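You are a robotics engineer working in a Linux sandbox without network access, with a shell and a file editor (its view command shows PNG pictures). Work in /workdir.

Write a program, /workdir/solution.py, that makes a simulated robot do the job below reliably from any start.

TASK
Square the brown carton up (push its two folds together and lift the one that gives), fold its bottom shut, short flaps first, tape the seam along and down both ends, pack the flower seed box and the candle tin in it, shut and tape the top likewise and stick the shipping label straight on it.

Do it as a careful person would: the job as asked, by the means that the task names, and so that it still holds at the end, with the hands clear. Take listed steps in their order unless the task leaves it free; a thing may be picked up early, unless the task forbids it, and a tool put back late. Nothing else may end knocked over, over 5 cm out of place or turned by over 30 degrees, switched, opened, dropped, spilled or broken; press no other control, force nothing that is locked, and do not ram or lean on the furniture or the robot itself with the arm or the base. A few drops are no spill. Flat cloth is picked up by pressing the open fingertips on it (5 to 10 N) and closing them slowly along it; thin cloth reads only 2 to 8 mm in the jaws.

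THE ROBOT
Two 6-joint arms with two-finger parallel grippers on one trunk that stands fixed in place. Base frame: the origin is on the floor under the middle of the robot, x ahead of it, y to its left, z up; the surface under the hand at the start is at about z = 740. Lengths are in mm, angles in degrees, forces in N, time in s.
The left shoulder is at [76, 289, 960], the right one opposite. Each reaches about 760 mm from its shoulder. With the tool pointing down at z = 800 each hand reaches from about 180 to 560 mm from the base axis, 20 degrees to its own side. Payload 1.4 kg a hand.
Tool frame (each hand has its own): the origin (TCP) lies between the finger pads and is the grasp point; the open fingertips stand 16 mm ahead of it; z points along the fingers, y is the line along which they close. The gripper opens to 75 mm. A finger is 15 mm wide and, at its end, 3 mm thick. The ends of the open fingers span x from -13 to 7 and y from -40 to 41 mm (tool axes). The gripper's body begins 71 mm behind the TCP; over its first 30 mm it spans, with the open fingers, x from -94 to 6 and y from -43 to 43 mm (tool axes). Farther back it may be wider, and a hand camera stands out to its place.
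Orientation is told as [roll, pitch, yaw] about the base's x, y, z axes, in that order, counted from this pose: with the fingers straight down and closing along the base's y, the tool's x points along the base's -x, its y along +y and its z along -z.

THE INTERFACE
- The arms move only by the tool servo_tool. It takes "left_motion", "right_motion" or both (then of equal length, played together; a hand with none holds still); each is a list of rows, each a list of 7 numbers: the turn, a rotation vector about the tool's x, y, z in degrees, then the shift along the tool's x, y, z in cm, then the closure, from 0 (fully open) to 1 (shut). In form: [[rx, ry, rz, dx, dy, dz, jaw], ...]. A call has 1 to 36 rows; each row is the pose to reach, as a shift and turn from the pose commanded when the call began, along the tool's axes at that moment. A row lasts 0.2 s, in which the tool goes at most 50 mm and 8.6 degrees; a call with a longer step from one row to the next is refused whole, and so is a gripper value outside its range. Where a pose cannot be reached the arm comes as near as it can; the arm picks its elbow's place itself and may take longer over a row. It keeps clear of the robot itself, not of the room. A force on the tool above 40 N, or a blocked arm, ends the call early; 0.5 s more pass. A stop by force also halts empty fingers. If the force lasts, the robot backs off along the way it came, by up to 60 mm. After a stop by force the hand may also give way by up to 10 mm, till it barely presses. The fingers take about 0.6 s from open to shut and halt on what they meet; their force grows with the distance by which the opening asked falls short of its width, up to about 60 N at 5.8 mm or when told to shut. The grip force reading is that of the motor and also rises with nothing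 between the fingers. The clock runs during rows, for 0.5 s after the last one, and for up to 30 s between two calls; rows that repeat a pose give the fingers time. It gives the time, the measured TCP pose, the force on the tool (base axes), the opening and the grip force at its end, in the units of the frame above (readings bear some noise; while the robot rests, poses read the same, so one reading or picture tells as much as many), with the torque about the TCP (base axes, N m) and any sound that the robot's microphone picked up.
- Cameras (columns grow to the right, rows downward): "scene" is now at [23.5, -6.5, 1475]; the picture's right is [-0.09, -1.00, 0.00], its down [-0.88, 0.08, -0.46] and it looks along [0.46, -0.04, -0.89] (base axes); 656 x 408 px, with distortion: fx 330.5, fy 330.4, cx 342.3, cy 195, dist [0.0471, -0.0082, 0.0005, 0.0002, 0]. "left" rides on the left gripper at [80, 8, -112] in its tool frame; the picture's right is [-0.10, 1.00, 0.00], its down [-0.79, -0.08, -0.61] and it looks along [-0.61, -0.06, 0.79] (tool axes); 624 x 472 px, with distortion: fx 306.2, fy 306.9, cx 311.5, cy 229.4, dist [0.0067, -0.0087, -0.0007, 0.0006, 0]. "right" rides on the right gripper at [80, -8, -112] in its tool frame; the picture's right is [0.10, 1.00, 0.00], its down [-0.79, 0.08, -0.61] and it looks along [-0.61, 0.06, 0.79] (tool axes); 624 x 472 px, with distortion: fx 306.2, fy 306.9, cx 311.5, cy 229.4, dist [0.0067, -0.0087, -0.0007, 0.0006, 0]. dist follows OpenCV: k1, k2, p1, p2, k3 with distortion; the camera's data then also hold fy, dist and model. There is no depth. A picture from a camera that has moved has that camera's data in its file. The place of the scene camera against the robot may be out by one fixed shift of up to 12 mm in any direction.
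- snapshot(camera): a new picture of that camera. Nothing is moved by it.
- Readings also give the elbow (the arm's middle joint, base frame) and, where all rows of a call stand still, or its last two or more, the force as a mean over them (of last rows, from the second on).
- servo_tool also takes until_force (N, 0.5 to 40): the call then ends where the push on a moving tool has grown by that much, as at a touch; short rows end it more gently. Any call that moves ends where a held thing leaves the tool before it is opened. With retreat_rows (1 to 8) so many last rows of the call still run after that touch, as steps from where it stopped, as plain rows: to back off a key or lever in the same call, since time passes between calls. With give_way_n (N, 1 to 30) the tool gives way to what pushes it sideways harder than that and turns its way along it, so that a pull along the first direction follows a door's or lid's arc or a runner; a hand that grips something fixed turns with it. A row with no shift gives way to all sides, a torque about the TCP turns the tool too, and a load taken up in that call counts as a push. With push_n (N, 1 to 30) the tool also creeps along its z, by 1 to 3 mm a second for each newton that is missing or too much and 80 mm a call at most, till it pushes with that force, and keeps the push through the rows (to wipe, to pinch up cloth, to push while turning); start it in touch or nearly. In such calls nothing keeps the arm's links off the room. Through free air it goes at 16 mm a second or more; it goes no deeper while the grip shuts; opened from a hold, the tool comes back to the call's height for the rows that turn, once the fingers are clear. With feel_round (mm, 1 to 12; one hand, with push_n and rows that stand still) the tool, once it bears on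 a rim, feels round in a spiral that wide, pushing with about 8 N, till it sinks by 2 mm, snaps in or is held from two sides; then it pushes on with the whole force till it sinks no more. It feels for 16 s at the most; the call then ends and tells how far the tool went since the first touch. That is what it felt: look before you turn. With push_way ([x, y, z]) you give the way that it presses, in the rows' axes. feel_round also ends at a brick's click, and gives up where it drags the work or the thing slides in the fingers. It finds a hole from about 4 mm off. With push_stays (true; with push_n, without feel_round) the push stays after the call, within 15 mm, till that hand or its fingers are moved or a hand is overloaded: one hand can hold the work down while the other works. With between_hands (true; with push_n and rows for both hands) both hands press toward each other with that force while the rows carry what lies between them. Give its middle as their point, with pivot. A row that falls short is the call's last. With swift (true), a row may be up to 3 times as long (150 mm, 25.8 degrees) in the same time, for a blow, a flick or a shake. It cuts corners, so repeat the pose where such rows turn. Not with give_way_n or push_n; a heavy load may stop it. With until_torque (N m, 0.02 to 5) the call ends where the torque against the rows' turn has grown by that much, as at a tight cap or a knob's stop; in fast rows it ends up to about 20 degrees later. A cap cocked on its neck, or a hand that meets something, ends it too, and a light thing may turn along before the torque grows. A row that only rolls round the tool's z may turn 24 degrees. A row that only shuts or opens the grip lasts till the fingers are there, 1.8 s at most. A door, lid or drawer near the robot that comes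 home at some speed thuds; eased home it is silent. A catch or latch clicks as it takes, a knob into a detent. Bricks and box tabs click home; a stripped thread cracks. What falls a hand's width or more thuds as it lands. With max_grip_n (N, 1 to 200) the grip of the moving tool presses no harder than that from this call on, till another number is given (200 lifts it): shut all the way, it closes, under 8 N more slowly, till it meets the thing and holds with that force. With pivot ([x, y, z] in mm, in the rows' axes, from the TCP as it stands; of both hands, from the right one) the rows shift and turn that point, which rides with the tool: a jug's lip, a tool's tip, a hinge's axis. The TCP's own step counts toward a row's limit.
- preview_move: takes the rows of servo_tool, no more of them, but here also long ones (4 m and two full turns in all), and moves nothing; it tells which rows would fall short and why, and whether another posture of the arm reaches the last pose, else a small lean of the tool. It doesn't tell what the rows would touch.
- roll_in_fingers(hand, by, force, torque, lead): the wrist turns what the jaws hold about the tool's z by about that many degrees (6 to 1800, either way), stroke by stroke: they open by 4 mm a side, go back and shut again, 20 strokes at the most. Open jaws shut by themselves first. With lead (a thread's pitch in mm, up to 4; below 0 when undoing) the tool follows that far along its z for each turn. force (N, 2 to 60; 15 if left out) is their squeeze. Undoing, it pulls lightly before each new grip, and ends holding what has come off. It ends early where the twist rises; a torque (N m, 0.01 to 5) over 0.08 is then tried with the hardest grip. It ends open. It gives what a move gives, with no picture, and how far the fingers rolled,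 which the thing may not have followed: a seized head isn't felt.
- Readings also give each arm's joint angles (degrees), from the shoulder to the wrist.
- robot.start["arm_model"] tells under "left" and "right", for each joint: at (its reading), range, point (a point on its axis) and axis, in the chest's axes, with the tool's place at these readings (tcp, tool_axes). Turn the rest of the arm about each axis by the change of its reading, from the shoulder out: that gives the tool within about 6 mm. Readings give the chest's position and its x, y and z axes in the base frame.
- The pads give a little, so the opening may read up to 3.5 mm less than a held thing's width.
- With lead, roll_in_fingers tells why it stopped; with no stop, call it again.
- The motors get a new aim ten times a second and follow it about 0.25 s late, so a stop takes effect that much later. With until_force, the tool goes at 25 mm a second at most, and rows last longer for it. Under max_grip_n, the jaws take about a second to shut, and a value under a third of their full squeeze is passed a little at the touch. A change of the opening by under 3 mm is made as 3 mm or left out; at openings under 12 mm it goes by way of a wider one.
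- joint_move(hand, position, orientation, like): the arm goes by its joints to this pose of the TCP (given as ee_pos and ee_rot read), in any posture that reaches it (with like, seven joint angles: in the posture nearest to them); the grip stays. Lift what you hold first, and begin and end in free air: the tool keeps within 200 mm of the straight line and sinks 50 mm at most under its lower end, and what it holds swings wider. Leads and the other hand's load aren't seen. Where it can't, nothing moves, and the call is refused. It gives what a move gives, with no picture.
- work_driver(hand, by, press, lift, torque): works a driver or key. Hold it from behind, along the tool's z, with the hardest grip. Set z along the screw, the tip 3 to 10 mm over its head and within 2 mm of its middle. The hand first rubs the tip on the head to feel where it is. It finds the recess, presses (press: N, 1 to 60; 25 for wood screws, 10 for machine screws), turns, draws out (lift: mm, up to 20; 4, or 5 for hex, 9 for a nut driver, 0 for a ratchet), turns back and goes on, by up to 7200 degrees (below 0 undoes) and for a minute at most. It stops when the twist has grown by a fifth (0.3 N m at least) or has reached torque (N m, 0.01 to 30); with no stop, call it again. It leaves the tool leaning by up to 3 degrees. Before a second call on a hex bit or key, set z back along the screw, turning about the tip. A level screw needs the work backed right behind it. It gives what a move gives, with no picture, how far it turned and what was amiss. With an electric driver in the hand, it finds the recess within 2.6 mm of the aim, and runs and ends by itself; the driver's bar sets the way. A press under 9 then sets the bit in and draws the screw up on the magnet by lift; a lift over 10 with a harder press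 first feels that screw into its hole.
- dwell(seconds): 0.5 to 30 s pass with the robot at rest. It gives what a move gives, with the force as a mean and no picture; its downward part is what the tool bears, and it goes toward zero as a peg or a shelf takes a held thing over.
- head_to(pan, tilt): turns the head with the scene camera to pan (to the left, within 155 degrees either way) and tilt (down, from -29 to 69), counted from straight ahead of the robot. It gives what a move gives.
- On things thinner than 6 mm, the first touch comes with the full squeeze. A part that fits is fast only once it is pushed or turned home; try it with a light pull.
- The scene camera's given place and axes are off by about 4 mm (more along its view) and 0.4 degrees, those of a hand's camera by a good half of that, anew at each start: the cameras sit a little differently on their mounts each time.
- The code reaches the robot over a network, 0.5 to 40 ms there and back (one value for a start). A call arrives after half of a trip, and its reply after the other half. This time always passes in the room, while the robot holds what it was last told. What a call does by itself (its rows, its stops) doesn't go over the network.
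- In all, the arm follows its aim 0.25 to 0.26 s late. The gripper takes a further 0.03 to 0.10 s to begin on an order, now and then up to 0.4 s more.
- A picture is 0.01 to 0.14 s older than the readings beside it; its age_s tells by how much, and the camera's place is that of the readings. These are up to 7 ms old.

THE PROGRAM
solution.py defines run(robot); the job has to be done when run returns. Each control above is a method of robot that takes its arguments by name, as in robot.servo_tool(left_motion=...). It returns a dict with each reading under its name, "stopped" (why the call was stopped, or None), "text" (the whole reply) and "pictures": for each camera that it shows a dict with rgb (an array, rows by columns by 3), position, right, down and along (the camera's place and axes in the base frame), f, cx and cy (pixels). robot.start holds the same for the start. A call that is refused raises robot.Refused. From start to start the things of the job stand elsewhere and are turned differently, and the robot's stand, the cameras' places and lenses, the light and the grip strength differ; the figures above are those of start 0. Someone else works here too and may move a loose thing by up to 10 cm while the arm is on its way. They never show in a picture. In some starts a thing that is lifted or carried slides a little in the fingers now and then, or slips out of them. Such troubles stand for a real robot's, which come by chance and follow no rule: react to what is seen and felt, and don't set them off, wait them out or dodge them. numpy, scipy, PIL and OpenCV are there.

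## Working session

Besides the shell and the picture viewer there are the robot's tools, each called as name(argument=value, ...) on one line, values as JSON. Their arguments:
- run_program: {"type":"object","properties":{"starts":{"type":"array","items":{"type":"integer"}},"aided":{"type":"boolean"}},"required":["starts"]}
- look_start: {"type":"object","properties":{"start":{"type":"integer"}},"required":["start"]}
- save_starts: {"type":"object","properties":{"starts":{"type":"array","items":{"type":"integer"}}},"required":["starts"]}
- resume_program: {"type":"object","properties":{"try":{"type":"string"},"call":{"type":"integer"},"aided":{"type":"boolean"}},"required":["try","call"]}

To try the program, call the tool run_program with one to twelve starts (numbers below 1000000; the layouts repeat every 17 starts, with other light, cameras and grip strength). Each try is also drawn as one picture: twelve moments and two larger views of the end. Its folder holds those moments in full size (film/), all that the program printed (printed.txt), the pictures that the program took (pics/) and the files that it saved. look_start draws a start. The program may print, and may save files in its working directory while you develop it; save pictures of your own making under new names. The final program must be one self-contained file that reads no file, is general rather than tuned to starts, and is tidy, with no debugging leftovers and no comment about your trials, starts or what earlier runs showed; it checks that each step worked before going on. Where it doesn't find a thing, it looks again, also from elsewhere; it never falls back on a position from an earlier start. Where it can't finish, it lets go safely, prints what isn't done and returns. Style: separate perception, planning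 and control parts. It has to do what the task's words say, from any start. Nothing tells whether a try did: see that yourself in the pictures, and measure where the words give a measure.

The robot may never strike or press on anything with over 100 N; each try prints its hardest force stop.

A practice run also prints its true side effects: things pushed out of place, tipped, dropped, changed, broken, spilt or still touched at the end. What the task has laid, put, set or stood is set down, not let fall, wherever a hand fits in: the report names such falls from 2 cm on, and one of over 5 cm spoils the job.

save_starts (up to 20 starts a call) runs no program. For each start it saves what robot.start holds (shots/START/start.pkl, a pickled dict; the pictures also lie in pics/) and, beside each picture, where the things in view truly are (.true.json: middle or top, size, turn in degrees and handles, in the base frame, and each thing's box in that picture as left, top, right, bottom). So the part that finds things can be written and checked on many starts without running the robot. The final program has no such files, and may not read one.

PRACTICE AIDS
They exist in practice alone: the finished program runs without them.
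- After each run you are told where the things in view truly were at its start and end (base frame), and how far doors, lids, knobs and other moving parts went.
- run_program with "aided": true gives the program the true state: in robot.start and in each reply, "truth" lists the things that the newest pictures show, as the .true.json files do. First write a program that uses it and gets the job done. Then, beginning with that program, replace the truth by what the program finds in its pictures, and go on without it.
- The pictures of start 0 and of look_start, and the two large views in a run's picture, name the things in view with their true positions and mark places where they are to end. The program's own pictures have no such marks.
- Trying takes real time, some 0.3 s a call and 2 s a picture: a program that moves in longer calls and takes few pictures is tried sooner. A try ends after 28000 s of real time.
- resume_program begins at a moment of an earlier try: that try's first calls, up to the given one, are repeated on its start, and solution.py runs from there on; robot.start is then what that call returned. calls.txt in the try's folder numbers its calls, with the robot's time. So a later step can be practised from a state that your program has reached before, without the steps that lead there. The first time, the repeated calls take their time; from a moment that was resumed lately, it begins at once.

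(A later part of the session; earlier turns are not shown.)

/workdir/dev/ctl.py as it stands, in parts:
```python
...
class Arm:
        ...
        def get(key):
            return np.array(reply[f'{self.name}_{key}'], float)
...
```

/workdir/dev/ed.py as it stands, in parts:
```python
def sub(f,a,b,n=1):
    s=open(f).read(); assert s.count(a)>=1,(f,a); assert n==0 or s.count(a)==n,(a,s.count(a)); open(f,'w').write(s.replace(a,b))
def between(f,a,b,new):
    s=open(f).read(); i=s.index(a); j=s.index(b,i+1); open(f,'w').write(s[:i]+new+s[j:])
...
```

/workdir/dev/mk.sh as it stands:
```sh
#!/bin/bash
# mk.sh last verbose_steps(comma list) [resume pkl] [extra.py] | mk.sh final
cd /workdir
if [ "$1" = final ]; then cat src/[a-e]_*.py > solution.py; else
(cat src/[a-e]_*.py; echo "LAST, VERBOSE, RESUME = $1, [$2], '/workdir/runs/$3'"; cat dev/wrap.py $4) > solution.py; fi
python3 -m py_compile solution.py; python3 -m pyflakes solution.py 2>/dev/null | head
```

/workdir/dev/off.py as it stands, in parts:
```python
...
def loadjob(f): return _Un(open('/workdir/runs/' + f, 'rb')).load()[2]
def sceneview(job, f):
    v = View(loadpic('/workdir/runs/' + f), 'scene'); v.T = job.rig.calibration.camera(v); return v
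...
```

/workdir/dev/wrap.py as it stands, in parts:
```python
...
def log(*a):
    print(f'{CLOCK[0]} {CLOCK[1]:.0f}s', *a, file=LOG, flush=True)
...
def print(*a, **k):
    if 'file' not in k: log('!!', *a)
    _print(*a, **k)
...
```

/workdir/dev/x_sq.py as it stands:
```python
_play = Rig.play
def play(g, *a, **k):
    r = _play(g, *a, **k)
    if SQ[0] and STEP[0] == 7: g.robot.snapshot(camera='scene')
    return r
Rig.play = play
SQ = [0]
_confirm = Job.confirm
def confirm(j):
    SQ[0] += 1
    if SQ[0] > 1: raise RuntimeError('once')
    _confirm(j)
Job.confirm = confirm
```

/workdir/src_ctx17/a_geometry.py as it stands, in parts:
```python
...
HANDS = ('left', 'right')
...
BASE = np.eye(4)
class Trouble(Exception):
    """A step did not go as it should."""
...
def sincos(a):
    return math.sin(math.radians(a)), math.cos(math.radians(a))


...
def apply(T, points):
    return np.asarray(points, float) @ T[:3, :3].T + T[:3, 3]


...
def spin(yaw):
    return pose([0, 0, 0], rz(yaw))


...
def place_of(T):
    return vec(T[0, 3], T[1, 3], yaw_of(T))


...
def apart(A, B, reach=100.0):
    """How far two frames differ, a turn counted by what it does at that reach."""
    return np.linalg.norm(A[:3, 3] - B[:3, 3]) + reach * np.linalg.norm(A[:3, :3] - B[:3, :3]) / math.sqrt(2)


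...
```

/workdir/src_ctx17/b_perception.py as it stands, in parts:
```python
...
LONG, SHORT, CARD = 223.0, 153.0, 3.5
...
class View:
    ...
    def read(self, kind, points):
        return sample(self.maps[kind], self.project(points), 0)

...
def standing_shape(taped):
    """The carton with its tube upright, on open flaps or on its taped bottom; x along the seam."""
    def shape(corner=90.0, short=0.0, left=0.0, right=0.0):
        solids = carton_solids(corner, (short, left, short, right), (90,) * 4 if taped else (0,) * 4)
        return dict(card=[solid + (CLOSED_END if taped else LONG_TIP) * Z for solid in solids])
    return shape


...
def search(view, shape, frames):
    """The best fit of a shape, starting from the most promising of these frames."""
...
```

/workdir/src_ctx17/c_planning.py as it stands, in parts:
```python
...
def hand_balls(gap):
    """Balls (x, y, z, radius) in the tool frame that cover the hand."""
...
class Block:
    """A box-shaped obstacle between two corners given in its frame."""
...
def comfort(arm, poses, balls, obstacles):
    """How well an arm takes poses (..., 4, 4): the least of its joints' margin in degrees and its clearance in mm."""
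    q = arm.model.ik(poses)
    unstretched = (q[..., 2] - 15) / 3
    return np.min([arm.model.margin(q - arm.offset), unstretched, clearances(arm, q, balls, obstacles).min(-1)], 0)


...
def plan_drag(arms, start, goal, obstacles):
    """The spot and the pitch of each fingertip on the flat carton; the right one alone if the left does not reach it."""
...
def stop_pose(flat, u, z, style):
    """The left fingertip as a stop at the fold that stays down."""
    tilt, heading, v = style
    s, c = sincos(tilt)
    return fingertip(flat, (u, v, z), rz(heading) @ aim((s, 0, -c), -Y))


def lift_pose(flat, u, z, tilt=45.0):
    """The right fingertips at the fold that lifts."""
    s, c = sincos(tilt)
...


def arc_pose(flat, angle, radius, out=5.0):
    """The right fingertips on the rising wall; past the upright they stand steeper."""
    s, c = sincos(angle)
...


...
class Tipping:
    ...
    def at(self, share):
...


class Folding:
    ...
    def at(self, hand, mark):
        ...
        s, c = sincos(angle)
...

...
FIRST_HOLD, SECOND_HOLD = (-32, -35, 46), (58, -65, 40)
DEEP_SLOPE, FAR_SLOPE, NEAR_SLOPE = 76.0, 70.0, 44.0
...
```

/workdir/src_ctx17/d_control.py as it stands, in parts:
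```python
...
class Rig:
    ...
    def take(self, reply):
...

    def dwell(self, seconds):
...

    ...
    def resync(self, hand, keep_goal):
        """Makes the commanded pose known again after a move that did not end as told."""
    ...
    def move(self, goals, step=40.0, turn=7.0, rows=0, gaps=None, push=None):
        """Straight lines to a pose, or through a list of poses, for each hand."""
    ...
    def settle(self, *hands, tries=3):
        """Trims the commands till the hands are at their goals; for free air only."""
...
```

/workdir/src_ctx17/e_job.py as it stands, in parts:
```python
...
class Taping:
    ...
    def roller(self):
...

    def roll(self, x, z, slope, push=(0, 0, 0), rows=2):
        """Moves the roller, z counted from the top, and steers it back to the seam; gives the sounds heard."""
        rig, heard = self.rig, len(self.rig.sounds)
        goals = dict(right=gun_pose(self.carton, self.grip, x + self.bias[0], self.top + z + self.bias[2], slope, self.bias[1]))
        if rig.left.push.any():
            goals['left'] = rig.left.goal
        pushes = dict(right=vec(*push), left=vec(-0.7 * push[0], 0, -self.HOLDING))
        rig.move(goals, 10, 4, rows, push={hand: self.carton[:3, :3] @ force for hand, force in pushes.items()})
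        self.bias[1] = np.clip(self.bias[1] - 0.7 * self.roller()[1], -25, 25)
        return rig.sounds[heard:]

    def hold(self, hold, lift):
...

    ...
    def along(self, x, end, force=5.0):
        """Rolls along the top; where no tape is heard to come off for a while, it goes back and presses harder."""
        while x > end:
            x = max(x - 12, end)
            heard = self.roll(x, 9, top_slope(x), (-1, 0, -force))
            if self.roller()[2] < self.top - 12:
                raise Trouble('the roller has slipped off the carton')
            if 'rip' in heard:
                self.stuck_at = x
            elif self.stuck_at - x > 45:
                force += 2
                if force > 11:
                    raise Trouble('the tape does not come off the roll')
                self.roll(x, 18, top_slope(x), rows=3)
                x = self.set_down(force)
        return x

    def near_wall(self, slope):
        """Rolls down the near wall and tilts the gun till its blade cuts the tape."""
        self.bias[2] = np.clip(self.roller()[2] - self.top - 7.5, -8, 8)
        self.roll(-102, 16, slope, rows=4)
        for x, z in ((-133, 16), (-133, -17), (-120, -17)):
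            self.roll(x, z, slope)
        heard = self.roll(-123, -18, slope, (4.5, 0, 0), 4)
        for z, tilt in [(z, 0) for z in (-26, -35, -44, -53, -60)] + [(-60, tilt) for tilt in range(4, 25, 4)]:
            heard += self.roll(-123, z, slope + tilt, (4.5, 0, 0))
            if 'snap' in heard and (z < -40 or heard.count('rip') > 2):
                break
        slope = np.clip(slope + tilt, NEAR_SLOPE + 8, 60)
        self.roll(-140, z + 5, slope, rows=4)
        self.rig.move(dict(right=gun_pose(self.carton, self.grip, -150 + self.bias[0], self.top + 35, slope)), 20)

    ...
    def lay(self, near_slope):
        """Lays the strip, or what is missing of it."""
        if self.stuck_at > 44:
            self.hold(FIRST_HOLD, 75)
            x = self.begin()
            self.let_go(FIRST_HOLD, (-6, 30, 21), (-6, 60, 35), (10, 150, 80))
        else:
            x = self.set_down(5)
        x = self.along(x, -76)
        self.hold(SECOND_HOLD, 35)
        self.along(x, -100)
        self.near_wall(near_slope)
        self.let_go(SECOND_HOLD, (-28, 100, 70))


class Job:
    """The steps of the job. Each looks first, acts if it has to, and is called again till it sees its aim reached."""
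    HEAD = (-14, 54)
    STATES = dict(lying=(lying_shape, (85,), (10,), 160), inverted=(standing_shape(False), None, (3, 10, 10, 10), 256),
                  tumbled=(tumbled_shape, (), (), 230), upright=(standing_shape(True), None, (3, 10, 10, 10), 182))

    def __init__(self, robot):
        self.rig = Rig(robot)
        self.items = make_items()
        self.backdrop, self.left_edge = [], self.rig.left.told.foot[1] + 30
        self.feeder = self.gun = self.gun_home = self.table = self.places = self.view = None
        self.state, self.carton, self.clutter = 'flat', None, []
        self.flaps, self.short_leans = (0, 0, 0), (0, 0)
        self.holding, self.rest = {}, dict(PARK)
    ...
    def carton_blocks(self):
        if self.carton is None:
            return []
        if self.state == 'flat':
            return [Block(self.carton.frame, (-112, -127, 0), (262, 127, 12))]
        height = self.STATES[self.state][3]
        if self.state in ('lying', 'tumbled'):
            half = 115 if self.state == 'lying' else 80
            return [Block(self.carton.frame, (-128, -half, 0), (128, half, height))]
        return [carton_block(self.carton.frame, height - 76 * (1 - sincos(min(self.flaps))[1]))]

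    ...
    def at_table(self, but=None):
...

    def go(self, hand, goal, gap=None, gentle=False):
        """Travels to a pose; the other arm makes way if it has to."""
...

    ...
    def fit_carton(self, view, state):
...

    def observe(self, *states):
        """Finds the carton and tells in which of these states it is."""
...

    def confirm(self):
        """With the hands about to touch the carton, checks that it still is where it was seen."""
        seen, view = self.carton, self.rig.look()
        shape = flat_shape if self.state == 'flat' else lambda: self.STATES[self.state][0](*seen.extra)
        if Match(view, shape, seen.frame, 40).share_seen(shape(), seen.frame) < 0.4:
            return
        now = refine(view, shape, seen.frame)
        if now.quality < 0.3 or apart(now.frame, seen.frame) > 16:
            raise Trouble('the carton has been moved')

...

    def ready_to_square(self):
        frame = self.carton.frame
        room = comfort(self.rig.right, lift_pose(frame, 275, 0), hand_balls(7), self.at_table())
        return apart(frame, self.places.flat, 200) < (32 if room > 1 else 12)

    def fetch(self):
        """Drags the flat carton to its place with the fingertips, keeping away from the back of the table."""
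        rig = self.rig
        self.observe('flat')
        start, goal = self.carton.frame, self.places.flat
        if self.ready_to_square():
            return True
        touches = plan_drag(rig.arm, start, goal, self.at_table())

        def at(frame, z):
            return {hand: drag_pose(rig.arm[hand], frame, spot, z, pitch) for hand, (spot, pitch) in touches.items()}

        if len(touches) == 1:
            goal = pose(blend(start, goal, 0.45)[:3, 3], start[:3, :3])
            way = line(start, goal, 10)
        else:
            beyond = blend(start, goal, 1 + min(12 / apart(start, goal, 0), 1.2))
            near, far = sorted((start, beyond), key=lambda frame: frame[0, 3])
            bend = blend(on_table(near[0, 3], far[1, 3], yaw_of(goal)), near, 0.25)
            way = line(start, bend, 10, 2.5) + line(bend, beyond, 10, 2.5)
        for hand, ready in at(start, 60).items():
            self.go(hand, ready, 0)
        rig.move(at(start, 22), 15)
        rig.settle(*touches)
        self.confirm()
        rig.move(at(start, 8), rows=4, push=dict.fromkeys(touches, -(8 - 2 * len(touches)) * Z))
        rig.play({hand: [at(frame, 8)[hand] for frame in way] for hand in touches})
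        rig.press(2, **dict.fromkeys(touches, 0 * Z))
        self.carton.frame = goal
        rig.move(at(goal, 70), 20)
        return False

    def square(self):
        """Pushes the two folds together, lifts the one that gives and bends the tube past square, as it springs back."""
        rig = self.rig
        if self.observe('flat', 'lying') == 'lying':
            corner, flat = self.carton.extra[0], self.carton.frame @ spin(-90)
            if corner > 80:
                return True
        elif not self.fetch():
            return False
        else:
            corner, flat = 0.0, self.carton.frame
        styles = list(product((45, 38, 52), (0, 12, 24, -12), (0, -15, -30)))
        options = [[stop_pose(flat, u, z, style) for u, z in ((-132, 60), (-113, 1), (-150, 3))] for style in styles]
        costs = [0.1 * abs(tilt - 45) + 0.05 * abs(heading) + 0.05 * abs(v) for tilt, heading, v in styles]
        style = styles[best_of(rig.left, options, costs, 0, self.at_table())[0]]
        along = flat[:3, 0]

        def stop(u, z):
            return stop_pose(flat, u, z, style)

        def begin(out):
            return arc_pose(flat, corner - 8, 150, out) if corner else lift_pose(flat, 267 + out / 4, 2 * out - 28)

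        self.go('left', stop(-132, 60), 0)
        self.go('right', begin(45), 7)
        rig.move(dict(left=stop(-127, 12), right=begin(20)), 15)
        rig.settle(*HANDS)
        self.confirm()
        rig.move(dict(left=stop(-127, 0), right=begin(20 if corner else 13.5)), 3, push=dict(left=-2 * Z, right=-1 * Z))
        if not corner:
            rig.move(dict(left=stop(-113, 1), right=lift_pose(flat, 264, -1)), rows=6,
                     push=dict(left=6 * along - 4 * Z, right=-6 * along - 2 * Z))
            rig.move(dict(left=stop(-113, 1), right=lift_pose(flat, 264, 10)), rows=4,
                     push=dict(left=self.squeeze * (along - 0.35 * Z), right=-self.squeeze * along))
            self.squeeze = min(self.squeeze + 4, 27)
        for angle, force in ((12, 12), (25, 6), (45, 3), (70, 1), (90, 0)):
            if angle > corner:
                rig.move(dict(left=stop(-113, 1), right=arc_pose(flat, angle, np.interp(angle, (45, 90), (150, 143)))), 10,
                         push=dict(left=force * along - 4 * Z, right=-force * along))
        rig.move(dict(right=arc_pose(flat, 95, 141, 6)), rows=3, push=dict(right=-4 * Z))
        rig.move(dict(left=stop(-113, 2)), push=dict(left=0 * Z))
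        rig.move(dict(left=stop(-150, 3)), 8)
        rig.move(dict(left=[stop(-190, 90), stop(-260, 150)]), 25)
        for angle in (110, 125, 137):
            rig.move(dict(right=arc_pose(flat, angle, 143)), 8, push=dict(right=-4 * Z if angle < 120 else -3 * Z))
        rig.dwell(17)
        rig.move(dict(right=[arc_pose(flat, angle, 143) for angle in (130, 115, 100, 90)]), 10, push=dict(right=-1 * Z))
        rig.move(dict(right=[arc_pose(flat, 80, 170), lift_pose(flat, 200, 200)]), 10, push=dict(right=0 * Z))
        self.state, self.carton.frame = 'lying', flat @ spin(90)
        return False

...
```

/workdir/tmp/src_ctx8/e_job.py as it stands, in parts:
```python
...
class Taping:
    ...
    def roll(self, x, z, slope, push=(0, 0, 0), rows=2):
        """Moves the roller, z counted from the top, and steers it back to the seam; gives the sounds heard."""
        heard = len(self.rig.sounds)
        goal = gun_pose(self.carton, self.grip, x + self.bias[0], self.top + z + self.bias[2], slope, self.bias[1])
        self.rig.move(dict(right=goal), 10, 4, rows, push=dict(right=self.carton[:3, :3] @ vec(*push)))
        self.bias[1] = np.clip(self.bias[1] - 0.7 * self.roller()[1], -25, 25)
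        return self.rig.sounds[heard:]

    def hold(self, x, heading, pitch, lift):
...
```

```bash
cd /workdir; python3 - <<'EOF'
import glob,re
for f in sorted(glob.glob('runs/11[347]*/log.txt'))+['runs/120_start158/log.txt']:
    step=None; rows={}
    for l in open(f):
        m=re.search(r'== step (\d+)',l)
        if m: step=int(m[1])
        m=re.search(r' roll (-?\d+) (\S+) \[\s*(-?\d+)\.\s+(-?\d+)\.\s+(-?\d+)\.\s*\] ?(\w*)',l)
        if m: rows.setdefault(step,[]).append([round(float(x)) for x in m.groups()[:5]]+[m[6]])
        m=re.search(r'roller off (.*)',l)
        if m: rows.setdefault(step,[])
    for s,r in rows.items():
        far=[x for x in r if x[0]>120][:16]
        wall=[x for x in far if x[0]==125]
        top=[x for x in r if x[1]==9]
        near=[x for x in r if x[0]==-123]
        print(f.split('/')[1][9:], s, 'wall x', wall[2][2], wall[-1][2], 'zend', wall[-1][4], 'rips z', [x[4] for x in far if 'r' in x[5]], '| top z', top[1][4], top[-3][4], 'n', sum(x[5].count('r') for x in top), 'last rips', [x[2] for x in top if 'r' in x[5]][-2:], 'end', [x[2] for x in top[-3:]], '| near x', near[2][2] if near else None, [x[4] for x in near if 'r' in x[5]])
EOF
grep -n "^LONG\|^SHORT\|LONG, " src/*.py | head -3; grep -n "def find_carton" -A16 src/b_perception.py; grep -n "def find_roller" -A26 src/b_perception.py; grep -n "def slid_grip" -B22 -A22 src/c_planning.py
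```

```text
114 10 wall x 122 123 zend -14 rips z [-55, -33, -14] | top z 8 6 n 12 last rips [-81, -95] end [-83, -95, -108] | near x -119 [-14, -28, -47]
114 15 wall x 125 125 zend -15 rips z [-62, -53, -41, -15] | top z 8 5 n 12 last rips [-68, -93] end [-83, -93, -106] | near x -120 [-20, -47, -63]
115 10 wall x 121 122 zend -15 rips z [-59, -46, -15] | top z 4 4 n 11 last rips [-80, -93] end [-82, -93, -106] | near x -119 [-16, -32, -50]
115 15 wall x 123 124 zend -15 rips z [-62, -60, -41, -25] | top z 3 2 n 12 last rips [-80, -93] end [-82, -93, -104] | near x -120 [-25, -52, -60]
118 10 wall x 123 124 zend -12 rips z [-54, -34, -12] | top z 8 5 n 12 last rips [-68, -94] end [-82, -94, -107] | near x -120 [-17, -30, -48]
118 15 wall x 127 126 zend -30 rips z [-56, -49, -39] | top z 0 4 n 11 last rips [-78, -90] end [-66, -78, -90] | near x -117 [-26, -53, -58]
119 10 wall x 123 123 zend -13 rips z [-47, -33, -13] | top z 10 8 n 12 last rips [-82, -96] end [-84, -96, -108] | near x -120 [-14, -27, -51]
119 15 wall x 126 126 zend -19 rips z [-61, -52, -34, -19] | top z 10 8 n 12 last rips [-78, -93] end [-80, -93, -104] | near x -120 [-19, -26, -45, -61]
120 10 wall x 125 127 zend -17 rips z [-52, -34, -17] | top z 9 7 n 12 last rips [-75, -89] end [-77, -89, -101] | near x -116 [-13, -25, -44]
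120 15 wall x 127 127 zend -19 rips z [-61, -51, -36, -19] | top z 10 8 n 12 last rips [-74, -88] end [-77, -88, -99] | near x -119 [-20, -46, -55]
122 10 wall x 125 126 zend -14 rips z [-58, -44, -21] | top z 10 9 n 12 last rips [-75, -101] end [-77, -87, -101] | near x -116 [-16, -29, -45]
122 15 wall x 126 126 zend -17 rips z [-61, -59, -46, -40, -17] | top z 6 6 n 12 last rips [-75, -88] end [-79, -88, -101] | near x -119 [-18, -28, -54, -61]
124 10 wall x 125 126 zend -17 rips z [-52, -36, -17] | top z 6 4 n 10 last rips [-57, -68] end [-82, -93, -112] | near x -114 [-17, -33, -50]
124 15 wall x 126 127 zend -16 rips z [-62, -57, -42, -16] | top z 5 4 n 11 last rips [-75, -89] end [-78, -89, -102] | near x -118 [-21, -47, -57]
127 10 wall x 122 124 zend -15 rips z [-52, -39, -15] | top z 6 6 n 12 last rips [-77, -90] end [-78, -90, -103] | near x -116 [-19, -25, -52]
127 15 wall x 124 125 zend -59 rips z [-60, -39, -64] | top z 7 6 n 12 last rips [-77, -90] end [-78, -90, -101] | near x -119 [-21, -30, -49, -58]
133 10 wall x 124 125 zend -18 rips z [-54, -43, -18] | top z 6 5 n 11 last rips [-78, -90] end [-79, -90, -102] | near x -117 [-15, -32, -49]
133 15 wall x 126 126 zend -10 rips z [-59, -55, -43, -21] | top z 8 6 n 11 last rips [-76, -90] end [-77, -90, -103] | near x -118 [-20, -28, -46, -62]
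123 10 wall x 121 121 zend -13 rips z [-46, -38, -13] | top z 11 8 n 11 last rips [-82, -95] end [-83, -95, -108] | near x -121 [-10, -26, -45]
123 15 wall x 125 124 zend -4 rips z [-61, -50, -35, -17] | top z 10 7 n 12 last rips [-77, -92] end [-79, -92, -105] | near x -119 [-19, -26, -45, -61]
129 10 wall x 124 125 zend -15 rips z [-54, -43, -24] | top z 7 5 n 11 last rips [-79, -93] end [-80, -93, -105] | near x -118 [-17, -31, -48]
129 15 wall x 127 127 zend -8 rips z [-62, -57, -43, -20] | top z 6 5 n 11 last rips [-75, -90] end [-77, -90, -102] | near x -118 [-20, -27, -45, -62]
132 10 wall x 124 124 zend -15 rips z [-58, -47, -26] | top z 4 3 n 11 last rips [-68, -92] end [-82, -92, -105] | near x -114 [-16, -28, -47]
132 15 wall x 124 125 zend -14 rips z [-58, -40, -22] | top z 6 4 n 11 last rips [-68, -93] end [-82, -93, -106] | near x -119 [-19, -27, -56, -63]
135 10 wall x 123 125 zend -15 rips z [-55, -43, -17] | top z 7 5 n 12 last rips [-68, -95] end [-82, -95, -106] | near x -117 [-15, -28, -52]
135 15 wall x 124 124 zend -10 rips z [-60, -51, -34, -16] | top z 10 6 n 11 last rips [-78, -92] end [-80, -92, -102] | near x -120 [-23, -48, -57]
139 10 wall x 123 124 zend -8 rips z [-57, -39, -23] | top z 5 4 n 12 last rips [-75, -90] end [-79, -90, -100] | near x -117 [-24, -26, -54]
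139 15 wall x 125 125 zend -8 rips z [-65, -54, -34, -20] | top z 8 6 n 12 last rips [-76, -92] end [-79, -92, -103] | near x -120 [-25, -49, -59]
152 10 wall x 123 125 zend -14 rips z [-49, -34, -14] | top z 8 5 n 10 last rips [-57, -70] end [-84, -96, -109] | near x -117 [-14, -27, -51]
152 15 wall x 124 124 zend -11 rips z [-60, -53, -34, -11] | top z 9 6 n 12 last rips [-78, -94] end [-82, -94, -107] | near x -119 [-19, -27, -47, -62]
158 10 wall x 128 129 zend -14 rips z [-62, -46, -28] | top z -1 0 n 12 last rips [-72, -84] end [-72, -84, -96] | near x -110 [-23, -28, -48]
158 15 wall x 128 95 zend -1 rips z [-61, -48, -28, -1, -59] | top z -2 4 n 12 last rips [-79, -92] end [-79, -92, -103] | near x -119 [-19, -53, -59]
src/b_perception.py:3:LONG, SHORT, CARD = 223.0, 153.0, 3.5
src/b_perception.py:4:SHORT_HINGE, LONG_HINGE, SHORT_TIP, LONG_TIP = 47.0, 50.5, 124.0, 127.0
src/b_perception.py:396:    middle = np.c_[np.maximum(LONG / 2 - way, -LONG / 2 - 2), 0 * way, top - np.maximum(way - LONG, 0)]
304:def find_carton(view, shape, near, yaws, extra, spread):
305-    """The opened carton near a frame; its outlines at different yaws are alike, so several are fitted."""
306-    layers = shape(*extra)
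307-    match = Match(view, lambda: layers, near, 200)
308-    tries = []
309-    for yaw in yaws:
310-        frames = np.array(around([near[:3, 3]], 156, 12, [yaw]))
311-        tries.append(max(frames[np.argsort(-promise(view, layers, frames))[:15]], key=lambda frame: match.score(layers, frame)))
312-    tries = sorted(tries, key=lambda frame: -match.score(layers, frame))[:3]
313-    fits = [refine(view, shape, refine(view, lambda: layers, frame).frame, extra, spread) for frame in tries]
314-    best = max(fits, key=lambda seen: seen.pixels)
315-    return refine(view, shape, best.frame, best.extra, spread)
316-
317-
318-def find_box(view):
319-    return search(view, box_shape, around(view.blobs('green', 40, 30), 8, 8, range(0, 180, 15)))
320-
356:def find_roller(view, empty, gun):
357-    """How far the upright gun's roller is from where that frame puts it, or None; empty is the same view without it."""
358-    view.hidden |= (cv2.dilate(empty.maps['card'], np.ones((3, 3))) > 0) & (np.abs(view.tones - empty.tones).max(0) < 0.22)
359-    roller = apply(gun, ROLLER)
360-    sight = pose(roller, aim(roller - view.T[:3, 3], gun[:3, 2]))
361-    tape = [np.vstack([cylinder(*ROLLER[:2], 12, 5, 53), cylinder(115, -15, 1, 5, 53)]), gun_shape()['card'][0]]
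362-    layers = dict(card=[apply(inv(sight) @ gun, solid) for solid in tape])
363-    match = Match(view, lambda: layers, sight, 50)
364-    frames = [sight @ shift(x, y, 0) for x in range(-40, 41, 5) for y in range(-25, 26, 5)]
365-    seen = refine(view, lambda: layers, max(frames, key=lambda frame: match.score(layers, frame)))
366-    return seen.frame[:3, 3] - roller if seen.quality > 0.3 else None
367-
368-
369-def find_poster(view):
370-    """The leaning poster, by where its paper meets the table; the frame lies under the middle of its foot."""
371-    red, blue, light = view.tones
372-    paper = np.float32((np.hypot(red - 0.22, blue - 0.08) < 0.13) & (light > -0.15) & (view.hidden == 0))
373-    foot = np.array(list(product((8, -8), range(-200, 201, 20), (0,))), float)
374-    beside = np.array(list(product((8, 20), (-235, -220, 220, 235), (0,))), float)
375-    places = np.array(list(product(range(520, 881, 5), range(-550, 101, 15), (0,))), float)
376-    best = Seen(None, (), -1.0)
377-    for yaw in range(-20, 21, 2):
378-        on = sample(paper, view.project(places[:, None] + apply(on_table(0, 0, yaw), np.vstack([foot, beside]))), 0)
379-        quality = on[:, :21].mean(1) - on[:, 21:42].mean(1) - 0.4 * on[:, 42:].mean(1)
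380-        if quality.max() > best.quality:
381-            best = Seen(on_table(*places[quality.argmax(), :2], yaw), (), quality.max())
382-    return best
398-OVER_GUN = shift(-18, 0, 78)
399-HANDLE_GRIPS = np.array([pose((x, -16.5, 24 + abs(roll) / 6), rx(roll) @ dipped(heading, pitch)) for roll in (0, 10, -10, 22, -22)
400-                         for x, heading, pitch in [*product((-60, -95, -130), (0,), (55, 70, 40, 85)), (-115, 180, 70), (-115, 180, 85)]])
401-GUN_BALLS = np.array([(x, -16.5, 29, 18) for x in (-140, -115, -90)] + [(105, -30, 29, 32), (141, -51, 15, 16), (141, -51, 43, 16)]
402-                     + [(39 + 30 * sincos(a)[0], 8 + 30 * sincos(a)[1], 29, 34) for a in range(0, 360, 60)], float)
403-
404-
405-def carried_balls(grip, balls):
406-    """Balls given in a thing's frame, in the frame of the tool that holds it with this grip."""
407-    return np.c_[apply(inv(grip), balls[:, :3]), balls[:, 3]]
408-
409-
410-GUN_IN_HAND = np.vstack([hand_balls(21), carried_balls(GUN_GRIP, GUN_BALLS)])
411-
412-
413-def gun_pose(carton, grip, x, z, slope, y=0.0):
414-    """The gun upright in the plane of the seam, its roller at (x, y, z) and its handle sloping up toward the robot.
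415-    At its steepest it is swung a little, so that its side plate clears the carton's edge."""
416-    R = rz(-0.75 * max(slope - FAR_SLOPE, 0)) @ ry(slope) @ rx(90)
417-    return carton @ pose(vec(x, y, z) - R @ ROLLER, R) @ grip
418-
419-
420:def slid_grip(grip, aside):
421-    """The grip that explains a roller which is that far to the side, by a small shift and a turn in the fingers."""
422-    slide = np.clip(aside / 2, -6, 6)
423-    turn = pose((0, 0, 0), ry(-math.degrees((aside - slide) / (ROLLER[0] - grip[0, 3]))))
424-    return inv(shift(*grip[:3, 3] + slide * Z) @ turn @ shift(*-grip[:3, 3])) @ grip
425-
426-
427-def straddle_pose(carton, hold, x, y, z):
428-    """The open left hand with a fingertip on each long flap; a hold is a place on the seam, a heading and a pitch."""
429-    return fingertip(carton, (hold[0] + x, y, z), dipped(*hold[1:]))
430-
431-
432-def plan_slide(arms, start, goal, top, obstacles):
433-    """The hand that best slides the carton from one frame to another, and its pose on the carton's top."""
434-    plans = []
435-    for hand, heading, pitch in product(HANDS, (20, 35), (65, 56, 47)):
436-        hold = straddle_pose(BASE, (0, -SIDE[hand] * heading, pitch), 0, 0, top + 2)
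437-        poses = np.array([shift(0, 0, z) @ frame @ hold for frame in (start, goal) for z in (0, 75)])
438-        plans.append((min(comfort(arms[hand], poses, hand_balls(OPENING), obstacles).min(), 20) + 0.1 * (pitch - heading), hand, hold))
439-    return max(plans, key=lambda plan: plan[0])[1:]
440-
441-
442-FIRST_HOLD, SECOND_HOLD = (-32, -35, 46), (58, -65, 40)
```

```bash
cd /workdir && cat dev/ed.py | head -20; python3 - <<'EOF'
exec(open('dev/ed.py').read())
between(E, "        for z in (-60, -55, -48, -40, -32, -22, -12):", "        return 'rip' in heard + self.roll(127, -10", '''        wall = []
        for z in (-60, -55, -48, -41, -34, -27, -21, -15, -10, -5, 0):
            sounds = self.roll(125, z, np.interp(z, (-45, -12), (DEEP_SLOPE, FAR_SLOPE)), (-force, 0, 0))
            heard += sounds
            wall.append(self.roller()[0])
            if self.roller()[2] > self.top - (30 if 'rip' in sounds else 15):
                break
        self.bias[[0, 2]] = np.clip(np.median(wall) - 122, -20, 12), 0
''')
EOF
sed -n "$(grep -n 'def far_wall' src/e_job.py | cut -d: -f1),+18p" src/e_job.py; grep -n "def top_slope" -A4 src/c_planning.py; grep -n "_SLOPE.*=" src/c_planning.py; grep -n "def plan_drag" -A28 src/c_planning.py; grep -n "def hand_balls" -A12 src/*.py; cat dev/off.py | grep -n "^def"; for f in runs/11[47]*/log.txt; do grep -B1 'observe \(lying\|flat\)' $f | grep find | head -3 | awk '{printf "%s ", $NF}'; done
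```

```text
def sub(f,a,b,n=1):
    s=open(f).read(); assert s.count(a)>=1,(f,a); assert n==0 or s.count(a)==n,(a,s.count(a)); open(f,'w').write(s.replace(a,b))
def between(f,a,b,new):
    s=open(f).read(); i=s.index(a); j=s.index(b,i+1); open(f,'w').write(s[:i]+new+s[j:])
A,B,C,D,E=['/workdir/src/'+x for x in ('a_geometry.py','b_perception.py','c_planning.py','d_control.py','e_job.py')]
W='/workdir/dev/wrap.py'
    def far_wall(self, force):
        """Presses the tape's end on the far wall and rolls up; tells whether tape was heard to come off."""
        self.rig.move(dict(right=gun_pose(self.carton, self.grip, 142 + self.bias[0], self.top - 50, FAR_SLOPE)), 15)
        self.rig.settle('right')
        heard = self.roll(133, -60, DEEP_SLOPE - 2) + self.roll(123, -64, DEEP_SLOPE, rows=3)
        self.bias[2] = np.clip(self.top - 64 - self.roller()[2], -8, 4)
        heard += self.roll(125, -64, DEEP_SLOPE, (-force, 0, 0), 4)
        wall = []
        for z in (-60, -55, -48, -41, -34, -27, -21, -15, -10, -5, 0):
            sounds = self.roll(125, z, np.interp(z, (-45, -12), (DEEP_SLOPE, FAR_SLOPE)), (-force, 0, 0))
            heard += sounds
            wall.append(self.roller()[0])
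            if self.roller()[2] > self.top - (30 if 'rip' in sounds else 15):
                break
        self.bias[[0, 2]] = np.clip(np.median(wall) - 122, -20, 12), 0
        return 'rip' in heard + self.roll(127, -10, FAR_SLOPE, rows=4) + self.roll(127, 16, FAR_SLOPE)

    def set_down(self, force):
        """Sets the roller on the top, a little before the tape's end."""
446:def top_slope(x):
447-    return np.interp(x, (-76, -56, 56, 112), (NEAR_SLOPE + 3, NEAR_SLOPE + 5, FAR_SLOPE - 4, FAR_SLOPE))
448-
449-
450-def taping_key_poses(carton, upright):
443:DEEP_SLOPE, FAR_SLOPE, NEAR_SLOPE = 76.0, 70.0, 44.0
238:def plan_drag(arms, start, goal, obstacles):
239-    """The spot and the pitch of each fingertip on the flat carton; the right one alone if the left does not reach it."""
240-    def touch(hand, spot):
241-        pitches = (65, 58, 50)
242-        options = [[drag_pose(arms[hand], frame, spot, z, pitch) for frame in (start, goal) for z in (8, 60)] for pitch in pitches]
243-        best, ease = best_of(arms[hand], options, (0, 1, 3), 0, obstacles, 8)
244-        return min(ease, 8), (spot, pitches[best])
245-
246-    pairs = [(touch('left', (75 - u, -v)), touch('right', (75 + u, v))) for u, v in ((125, 0), (145, 50), (160, 100))]
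247-    (reach, left), (_, right) = max(pairs, key=lambda pair: sum(ease + 0.15 * pitch for ease, (_, pitch) in pair))
248-    if reach < 4 and apart(start, goal, 0) > 120:
249-        return dict(right=touch('right', (75, 0))[1])
250-    return dict(left=left, right=right)
251-
252-
253-def stop_pose(flat, u, z, style):
254-    """The left fingertip as a stop at the fold that stays down."""
255-    tilt, heading, v = style
256-    s, c = sincos(tilt)
257-    return fingertip(flat, (u, v, z), rz(heading) @ aim((s, 0, -c), -Y))
258-
259-
260-def lift_pose(flat, u, z, tilt=45.0):
261-    """The right fingertips at the fold that lifts."""
262-    s, c = sincos(tilt)
263-    return fingertip(flat, (u, 0, z), aim(rz(-15) @ (-s, 0, -c), rz(-5) @ -Y))
264-
265-
266-def arc_pose(flat, angle, radius, out=5.0):
src/c_planning.py:8:def hand_balls(gap):
src/c_planning.py-9-    """Balls (x, y, z, radius) in the tool frame that cover the hand."""
src/c_planning.py-10-    balls = []
src/c_planning.py-11-    for (z, back, thick), side in product(FINGER, (-1, 1)):
src/c_planning.py-12-        balls += [(x, side * (gap + thick) / 2, z - 1, 1) for x in np.linspace(back, 6, 2 - back // 35)[1:-1]]
src/c_planning.py-13-        balls += [(x, side * (gap / 2 + t), z - 1, 1) for x in (back, 6) for t in (0, thick)]
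src/c_planning.py-14-    balls += [(x, y, z, 2) for x in (-92, -44, 4) for y in (-41, 0, 41) for z in (-74, -92)]
src/c_planning.py-15-    balls += [(-44, 0, z, 33) for z in (-110, -140)]
src/c_planning.py-16-    balls += [(x, 0, -115, 10) for x in (5, 25, 45, 65)] + [(88, y, -116, 17) for y in (-6, 6)]
src/c_planning.py-17-    return np.array(balls, float)
src/c_planning.py-18-
src/c_planning.py-19-
src/c_planning.py-20-def arm_balls(model, q, balls):
7:def draw(v,items,zoom=1,box=None):
16:def crop(v,layers,frame,size=330,pad=12):
21:def loadjob(f): return _Un(open('/workdir/runs/' + f, 'rb')).load()[2]
22:def sceneview(job, f):
24:def calviews(run):
44:def picat(run, call):
50:def handview(job, run, call):
q0.97 q0.89 q0.89 q0.97 q0.91 q0.91 q0.97 q0.94 q0.94 q0.97 q0.95 q0.95 q0.97 q0.94 q0.94 q0.97 q0.95 q0.95 q0.97 q0.92 q0.92 q0.97 q0.94 q0.94 q0.97 q0.95 q0.95 q0.97 q0.96 q0.96 q0.97 q0.96 q0.96 q0.97 q0.89 q0.88 q0.97 q0.93 q0.93 q0.97 q0.94 q0.94 q0.97 q0.91 q0.91 
```

```bash
cd /workdir && cat > tmp/t.py <<'EOF'
exec(open('dev/off.py').read())
for tilt in (45, 38, 52):
    out = []
    for heading in (0, 12, 24, -12):
        r = []
        for u in (-113, -150):
            b = hand_balls(0); p = apply(stop_pose(BASE, u, 1, (tilt, heading, 0)), b[:, :3])
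            ok = (p[:, 2] > 20) & (np.hypot(p[:, 0] + 113, p[:, 2]) < 156 + b[:, 3])
            r.append(round(float(np.degrees(np.arctan2(p[ok, 2], p[ok, 0] + 113 + b[ok, 3])).min())))
        out.append(r)
    print(tilt, out)
job = loadjob('120_start167/state7.pkl')
Job.STATES['ajar'] = (lying_shape, (35,), (15,), 120)
import time
for n in (375, 477, 625, 401, 323):
    v = sceneview(job, f'runs/120_start167/pics/{n}_scene.png')
    for s in ('flat', 'ajar', 'lying'):
        t = time.time(); r = job.fit_carton(v, s)
        print(n, s, place_of(r.frame).round(), np.round(r.extra), round(r.quality, 2), round(r.pixels), round(time.time() - t, 1))
EOF
python3 tmp/t.py
```

```text
45 [[109, 127], [108, 126], [106, 124], [97, 118]]
38 [[102, 121], [101, 120], [99, 117], [90, 111]]
52 [[116, 132], [115, 132], [113, 130], [104, 124]]Traceback (most recent call last):
  File "/workdir/tmp/t.py", line 16, in <module>
    v = sceneview(job, f'runs/120_start167/pics/{n}_scene.png')
  File "<string>", line 23, in sceneview
  File "<string>", line 2, in loadpic
FileNotFoundError: [Errno 2] No such file or directory: '/workdir/runs/runs/120_start167/pics/375_scene.json'
```

```bash
cd /workdir && sed -i "s#f'runs/120#f'120#" tmp/t.py && python3 tmp/t.py | tail -15
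```

```text
375 flat [442.  -3. -81.] [] 0.67 7115 0.5
375 ajar [442.  -1.   6.] [31.] 0.96 8069 0.5
375 lying [436. -61. -77.] [76.] 0.67 6674 0.5
477 flat [476.  -9. -93.] [] 0.71 7493 0.4
477 ajar [424.  -5.  -3.] [30.] 0.97 8382 0.5
477 lying [409. -63. -90.] [77.] 0.68 7066 0.5
625 flat [452. -21. -88.] [] 0.67 6994 0.4
625 ajar [452. -19.   0.] [29.] 0.96 7854 0.5
625 lying [440. -64. -87.] [75.] 0.68 6569 0.5
401 flat [443.  65. -87.] [] 0.9 7708 0.4
401 ajar [439.  68.   4.] [9.] 0.96 7838 0.5
401 lying [428.  15. -86.] [68.] 0.77 6550 0.5
323 flat [ 450. -111.  -83.] [] 0.97 6628 0.5
323 ajar [ 451. -111.    8.] [0.] 0.98 6660 0.5
323 lying [ 439. -141.  -78.] [68.] 0.67 5640 0.5
```

```bash
cd /workdir && python3 - <<'EOF'
exec(open('dev/ed.py').read())
# taping
sub(E, '''    def roll(self, x, z, slope, push''', '''    def dropped(self):
        return self.roller()[2] < self.top - 12

    def roll(self, x, z, slope, push''')
sub(E, '''            if self.roller()[2] < self.top - 12:
                raise Trouble('the roller has slipped off the carton')
''', '''            if self.dropped():
                if x < -80:
                    break
                raise Trouble('the roller has slipped off the carton')
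''')
sub(E, '''        self.bias[2] = np.clip(self.roller()[2] - self.top - 7.5, -8, 8)
        self.roll(-102, 16, slope, rows=4)
        for x, z in ((-133, 16), (-133, -17), (-120, -17)):
            self.roll(x, z, slope)
''', '''        if not self.dropped():
            self.bias[2] = np.clip(self.roller()[2] - self.top - 7.5, -8, 8)
            self.roll(-96, 16, slope, rows=4)
            self.roll(-133, 16, slope)
        self.roll(-133, -17, slope)
        self.roll(-120, -17, slope)
''')
sub(E, '''        self.hold(SECOND_HOLD, 35)
        self.along(x, -100)
''', '''        heard = len(self.rig.sounds)
        self.hold(SECOND_HOLD, 35)
        x = self.along(x, -88)
        if 'rip' not in self.rig.sounds[heard:] and not self.dropped():
            self.along(x, -97)
''')
# squaring
sub(E, '''    STATES = dict(lying=(lying_shape, (85,), (10,), 160), inverted=(standing_shape(False), None, (3, 10, 10, 10), 256),
                  tumbled=(tumbled_shape, (), (), 230), upright=(standing_shape(True), None, (3, 10, 10, 10), 182))
''', '''    STATES = dict(ajar=(lying_shape, (35,), (15,), 150), lying=(lying_shape, (85,), (10,), 160),
                  inverted=(standing_shape(False), None, (3, 10, 10, 10), 256), tumbled=(tumbled_shape, (), (), 230),
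                  upright=(standing_shape(True), None, (3, 10, 10, 10), 182))
''')
sub(E, '''        if self.state in ('lying', 'tumbled'):
            half = 115 if self.state == 'lying' else 80
            return [Block(self.carton.frame, (-128, -half, 0), (128, half, height))]
''', '''        sides = dict(ajar=(-250, 115), lying=(-115, 115), tumbled=(-80, 80)).get(self.state)
        if sides:
            return [Block(self.carton.frame, (-128, sides[0], 0), (128, sides[1], height))]
''')
sub(E, '''    def confirm(self):''', '''    def confirm(self, within=16):''')
sub(E, '''apart(now.frame, seen.frame) > 16:''', '''apart(now.frame, seen.frame) > within:''')
between(E, "    def ready_to_square(self):", "        touches = plan_drag(", '''    def ready_to_square(self, frame):
        room = comfort(self.rig.right, lift_pose(frame, 275, 0), hand_balls(7), self.at_table())
        return apart(frame, self.places.flat, 200) < (32 if room > 1 else 12)

    def fetch(self):
        self.observe('flat')
        if self.ready_to_square(self.carton.frame):
            return True
        self.drag_flat(self.carton.frame, 0)
        return False

    def drag_flat(self, start, height):
        """Presses the carton flat with the fingertips and drags it to its place, keeping away from the back of the table."""
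        rig, goal = self.rig, self.places.flat
''')
sub(E, '''        for hand, ready in at(start, 60).items():
            self.go(hand, ready, 0)
        rig.move(at(start, 22), 15)
        rig.settle(*touches)
        self.confirm()
''', '''        for hand, ready in at(start, height + 60).items():
            self.go(hand, ready, 0)
        rig.move(at(start, height + 22), 15)
        rig.settle(*touches)
        self.confirm(25)
''')
sub(E, '''        rig.move(at(start, 8), rows=4, push=dict.fromkeys(touches''', '''        rig.move(at(start, 8), 8, rows=4, push=dict.fromkeys(touches''')
sub(E, '''        self.carton.frame = goal
        rig.move(at(goal, 70), 20)
        return False
''', '''        self.state, self.carton.frame = 'flat', goal
        rig.move(at(goal, 70), 20)
''')
between(E, "        if self.observe('flat', 'lying') == 'lying':", "        options = [[stop_pose(flat", '''        self.observe('flat', 'lying')
        if self.carton.quality < 0.8:
            self.observe(self.state, 'ajar')
        flat, corner = (self.carton.frame, 0.0) if self.state == 'flat' else (self.carton.frame @ spin(-90), self.carton.extra[0])
        if corner > 80:
            self.state = 'lying'
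            return True
        if corner < 50 and not self.ready_to_square(flat):
            self.drag_flat(flat, SHORT * sincos(corner)[0])
            return False
        corner = corner if corner > 20 else 0.0
        squeeze, self.squeeze = self.squeeze, min(self.squeeze + 4, 27)
        styles = list(product((45, 38, 52), (0, 12, 24, -12), (0, -15, -30)))
''')
sub(E, '''push=dict(left=self.squeeze * (along - 0.35 * Z), right=-self.squeeze * along))
            self.squeeze = min(self.squeeze + 4, 27)
''', '''push=dict(left=squeeze * (along - 0.35 * Z), right=-squeeze * along))
''')
between(E, "        rig.move(dict(right=arc_pose(flat, 95, 141, 6))", "        rig.dwell(17)", '''        lean = min(100, 61 + style[0] + min(style[1], 0))
        rig.move(dict(right=arc_pose(flat, 95, 141, 6)), rows=3, push=dict(right=-4 * Z))
        rig.move(dict(right=arc_pose(flat, max(lean, 95), 141, 6)), rows=3, push=dict(right=-0.5 * squeeze * Z))
        rig.move(dict(left=stop(-113, 2)), push=dict(left=0 * Z))
        rig.move(dict(left=stop(-150, 3), right=arc_pose(flat, 110, 143)), 8, rows=5, push=dict(right=-0.4 * squeeze * Z))
        rig.move(dict(left=[stop(-190, 90), stop(-260, 150)]), 25)
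        for angle, force in ((125, 4), (137, 3)):
            rig.move(dict(right=arc_pose(flat, angle, 143)), 8, push=dict(right=-force * Z))
''')
EOF
grep -n "ready_to_square\|self.fetch()\|self.squeeze" src/e_job.py; grep -n "def best_of" -A12 src/c_planning.py; grep -n "    def invert" -A32 src/e_job.py
```

```text
168:        self.squeeze = 15.0
454:    def ready_to_square(self, frame):
460:        if self.ready_to_square(self.carton.frame):
502:        if corner < 50 and not self.ready_to_square(flat):
506:        squeeze, self.squeeze = self.squeeze, min(self.squeeze + 4, 27)
134:def best_of(arm, options, costs, gap, obstacles, enough=10.0):
135-    """Index and comfort of the best among lists of poses; a cost weighs like a degree or mm of comfort."""
136-    ease = comfort(arm, np.array(options), hand_balls(gap), obstacles).min(-1)
137-    best = int(np.argmax(np.minimum(ease, enough) + 2 * np.minimum(ease, 2) - np.asarray(costs, float)))
138-    return best, ease[best]
139-
140-
141-def find_route(arm, q0, q1, balls, obstacles, margin):
142-    """Joint angles of a free way from q0 to q1 and by how much it misses the margin; a cross-entropy search."""
143-    model = arm.model
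144-    ends = np.minimum(clearances(arm, np.array([q0, q1]), balls, obstacles) - 1, margin)
145-    places = model.fk(np.array([q0, q1]))[:, :3, 3]
146-    knots = vec(0, 0.12, 0.37, 0.63, 0.88, 1)
567:    def invert(self):
568-        if self.observe('lying', 'inverted') == 'inverted':
569-            return True
570-        self.tip_up(self.places.bottom_across @ spin(90), LONG_TIP, SHORT + CARD / 2)
571-        self.state, self.carton.frame = 'inverted', self.places.bottom_across
572-        self.leave_flap('right')
573-        return False
574-
575-    # Shutting an end.
576-
577-    @property
578-    def leans(self):
579-        """How far the two long flaps were last seen to lean in."""
580-        return [angle if angle > 7 else 0.0 for angle in self.carton.extra[2:]]
581-
582-    def relocate(self, place, within=22):
583-        """Tells whether the carton is at a place; if not, takes it there, aiming past it once it has fallen short."""
584-        start = self.carton.frame
585-        place = facing(place, yaw_of(start))
586-        off = apart(start, place)
587-        if off < within + 6 * np.clip(self.nudges - 1, 0, 4):
588-            self.nudges = 0
589-            return True
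590-        goal = blend(start, place, 1 + min(self.nudges, 1) * 14 / off)
591-        self.slide(goal) if min(self.leans) > STANDING else self.lead(goal)
592-        self.nudges += 1
593-        return False
594-
595-    def lead(self, place):
596-        """Leads the carton over the table by a standing flap."""
597-        rig, tall = self.rig, [*self.tall, *BODY]
598-        grips = flap_grips(self.state == 'upright', self.leans)
599-        hand, grip, way = plan_lead(rig.arm, self.carton.frame, place, grips, tall, self.at_table())
```

```bash
cd /workdir && dev/mk.sh 8 7 120_start167/state7.pkl dev/x_sq.py
```

```text
(no output)
```

resume_program(try="120_start167", call=292, aided=true)

```text
start 167: the program ran to its end; ended at 383 s after 73 calls; force stops 0; side effects: none; picture: runs/124_start167/film.png
truly, at the start (base frame, mm): flower seed box middle [502.0, 65.0, 760.0], turned -51.0 degrees; brown carton inside top [506.0, -318.0, 818.0], turned -115.0 degrees; candle tin middle [425.0, -84.0, 761.0], turned -43.0 degrees; shipping label middle [657.0, 19.0, 815.0], turned -95.0 degrees; brown carton front bottom flap middle [466.0, -300.0, 742.0], turned to 0.0 degrees (shut 90.0, open 0.0); brown carton left bottom flap middle [484.0, -270.0, 748.0], turned to 0.0 degrees (shut 90.0, open 0.0); brown carton back bottom flap middle [404.0, -436.0, 751.0], turned to 0.0 degrees (shut 90.0, open 0.0); brown carton right bottom flap middle [393.0, -470.0, 744.0], turned to -0.0 degrees (shut 90.0, open 0.0); brown carton left wall middle [561.0, -305.0, 748.0], turned to 2.0 degrees (shut 90.0, open 0.0); brown carton back wall middle [484.0, -473.0, 751.0], turned to 178.0 degrees (shut 90.0, open 0.0); spare tape roll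 middle [485.0, 255.0, 764.0], turned -90.0 degrees; brown carton left top flap middle [639.0, -340.0, 748.0], turned to 0.0 degrees (shut 90.0, open 0.0); brown carton front top flap middle [628.0, -374.0, 742.0], turned to 0.0 degrees (shut 90.0, open 0.0); brown carton back top flap middle [565.0, -510.0, 751.0], turned to 0.0 degrees (shut 90.0, open 0.0); label feeder middle [683.0, 17.0, 777.0], turned -95.0 degrees
truly, at the end (base frame, mm): brown carton middle [457.0, -122.0, 742.0], turned -80.0 degrees; flower seed box middle [357.0, 219.0, 760.0], turned 2.0 degrees; brown carton inside top [413.0, -129.0, 818.0], turned -80.0 degrees; candle tin middle [542.0, 166.0, 761.0], turned -149.0 degrees; shipping label middle [657.0, 19.0, 815.0], turned -95.0 degrees; spare tape roll middle [485.0, 255.0, 764.0], turned -90.0 degrees; brown carton right bottom flap middle [392.0, -242.0, 818.0], turned to -0.0 degrees (shut 90.0, open 0.0); brown carton left bottom flap middle [355.0, -22.0, 819.0], turned to 0.4 degrees (shut 90.0, open 0.0); brown carton left wall middle [438.0, -8.0, 819.0], turned to 92.7 degrees (shut 90.0, open 0.0); brown carton back bottom flap middle [369.0, -129.0, 895.0], turned to 0.0 degrees (shut 90.0, open 0.0)
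truly, parts that move: brown carton front bottom flap turns from 90 (shut) to 0 (open) degrees: 0 at the start, 0 to 0 on the way, 0 at the end; brown carton left bottom flap turns from 90 (shut) to 0 (open) degrees: 0 at the start, 0 to 0.4 on the way, 0.4 at the end; brown carton back bottom flap turns from 90 (shut) to 0 (open) degrees: 0 at the start, 0 to 0 on the way, 0 at the end; brown carton right bottom flap turns from 90 (shut) to 0 (open) degrees: -0 at the start, -0 to -0 on the way, -0 at the end; brown carton left wall turns from 90 (shut) to 0 (open) degrees: 2 at the start, 2 to 135 on the way, 92.7 at the end; brown carton back wall turns from 90 (shut) to 0 (open) degrees: 178 at the start, 45 to 178 on the way, 87.3 at the end; brown carton left top flap turns from 90 (shut) to 0 (open) degrees: 0 at the start, 0 to 0 on the way, 0 at the end; brown carton front top flap turns from 90 (shut) to 0 (open) degrees: 0 at the start, 0 to 0 on the way, 0 at the end
[7:292] end [365, 383.3]
```

```bash
cd /workdir && grep -E 'play|pic' runs/124_start167/log.txt | grep -v TOUCH | cut -d' ' -f3- | cut -c1-150 | tail -27 | head -20; cat > dev/x_sync.py <<'EOF'
def fixup(job):
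    job.rig.take(job.rig.robot.start); job.view = None
    for h in HANDS: job.rig.resync(h, False)
EOF
dev/mk.sh 11 "" 120_start167/state7.pkl dev/x_sync.py
```

```text
play L 438,7,740 lag -2,-5,2 F -1,5,6 | R 477,-279,881 lag -5,4,-1 F 2,-4,2 |
   pic w=67 c[457, -105, 742] y-82 t0
play L 438,7,740 lag -2,-5,2 F 0,3,7 | R 471,-227,893 lag -5,2,-6 F 2,-2,3 |
   pic w=88 c[457, -106, 743] y-82 t1
play R 468,-212,891 lag -3,-2,-6 F 2,-2,5 |
   pic w=95 c[457, -106, 743] y-82 t1
play R 466,-197,889 lag -3,-5,-4 F 0,0,7 |
   pic w=101 c[457, -106, 743] y-82 t1
play L 439,7,741 lag -2,-4,1 F 1,4,2 |
   pic w=101 c[457, -106, 743] y-82 t1
play L 431,39,741 lag 1,0,2 F 1,0,0 | R 462,-168,882 lag -2,-8,-1 F 2,1,5 |
   pic w=112 c[456, -106, 742] y-82 t0
play L 420,151,891 lag -2,-3,0 F 0,1,0 |
   pic w=112 c[456, -106, 742] y-82 t0
play R 452,-136,864 lag 3,-7,0 F -1,1,3 |
   pic w=127 c[456, -106, 742] y-82 t0
play R 452,-117,851 lag 0,-2,-5 F 0,-1,7 |
   pic w=135 c[456, -106, 742] y-82 t0
play R 468,-221,892 lag -2,-5,-5 F -1,0,2 |
   pic w=97 c[457, -122, 742] y-80 t0
```

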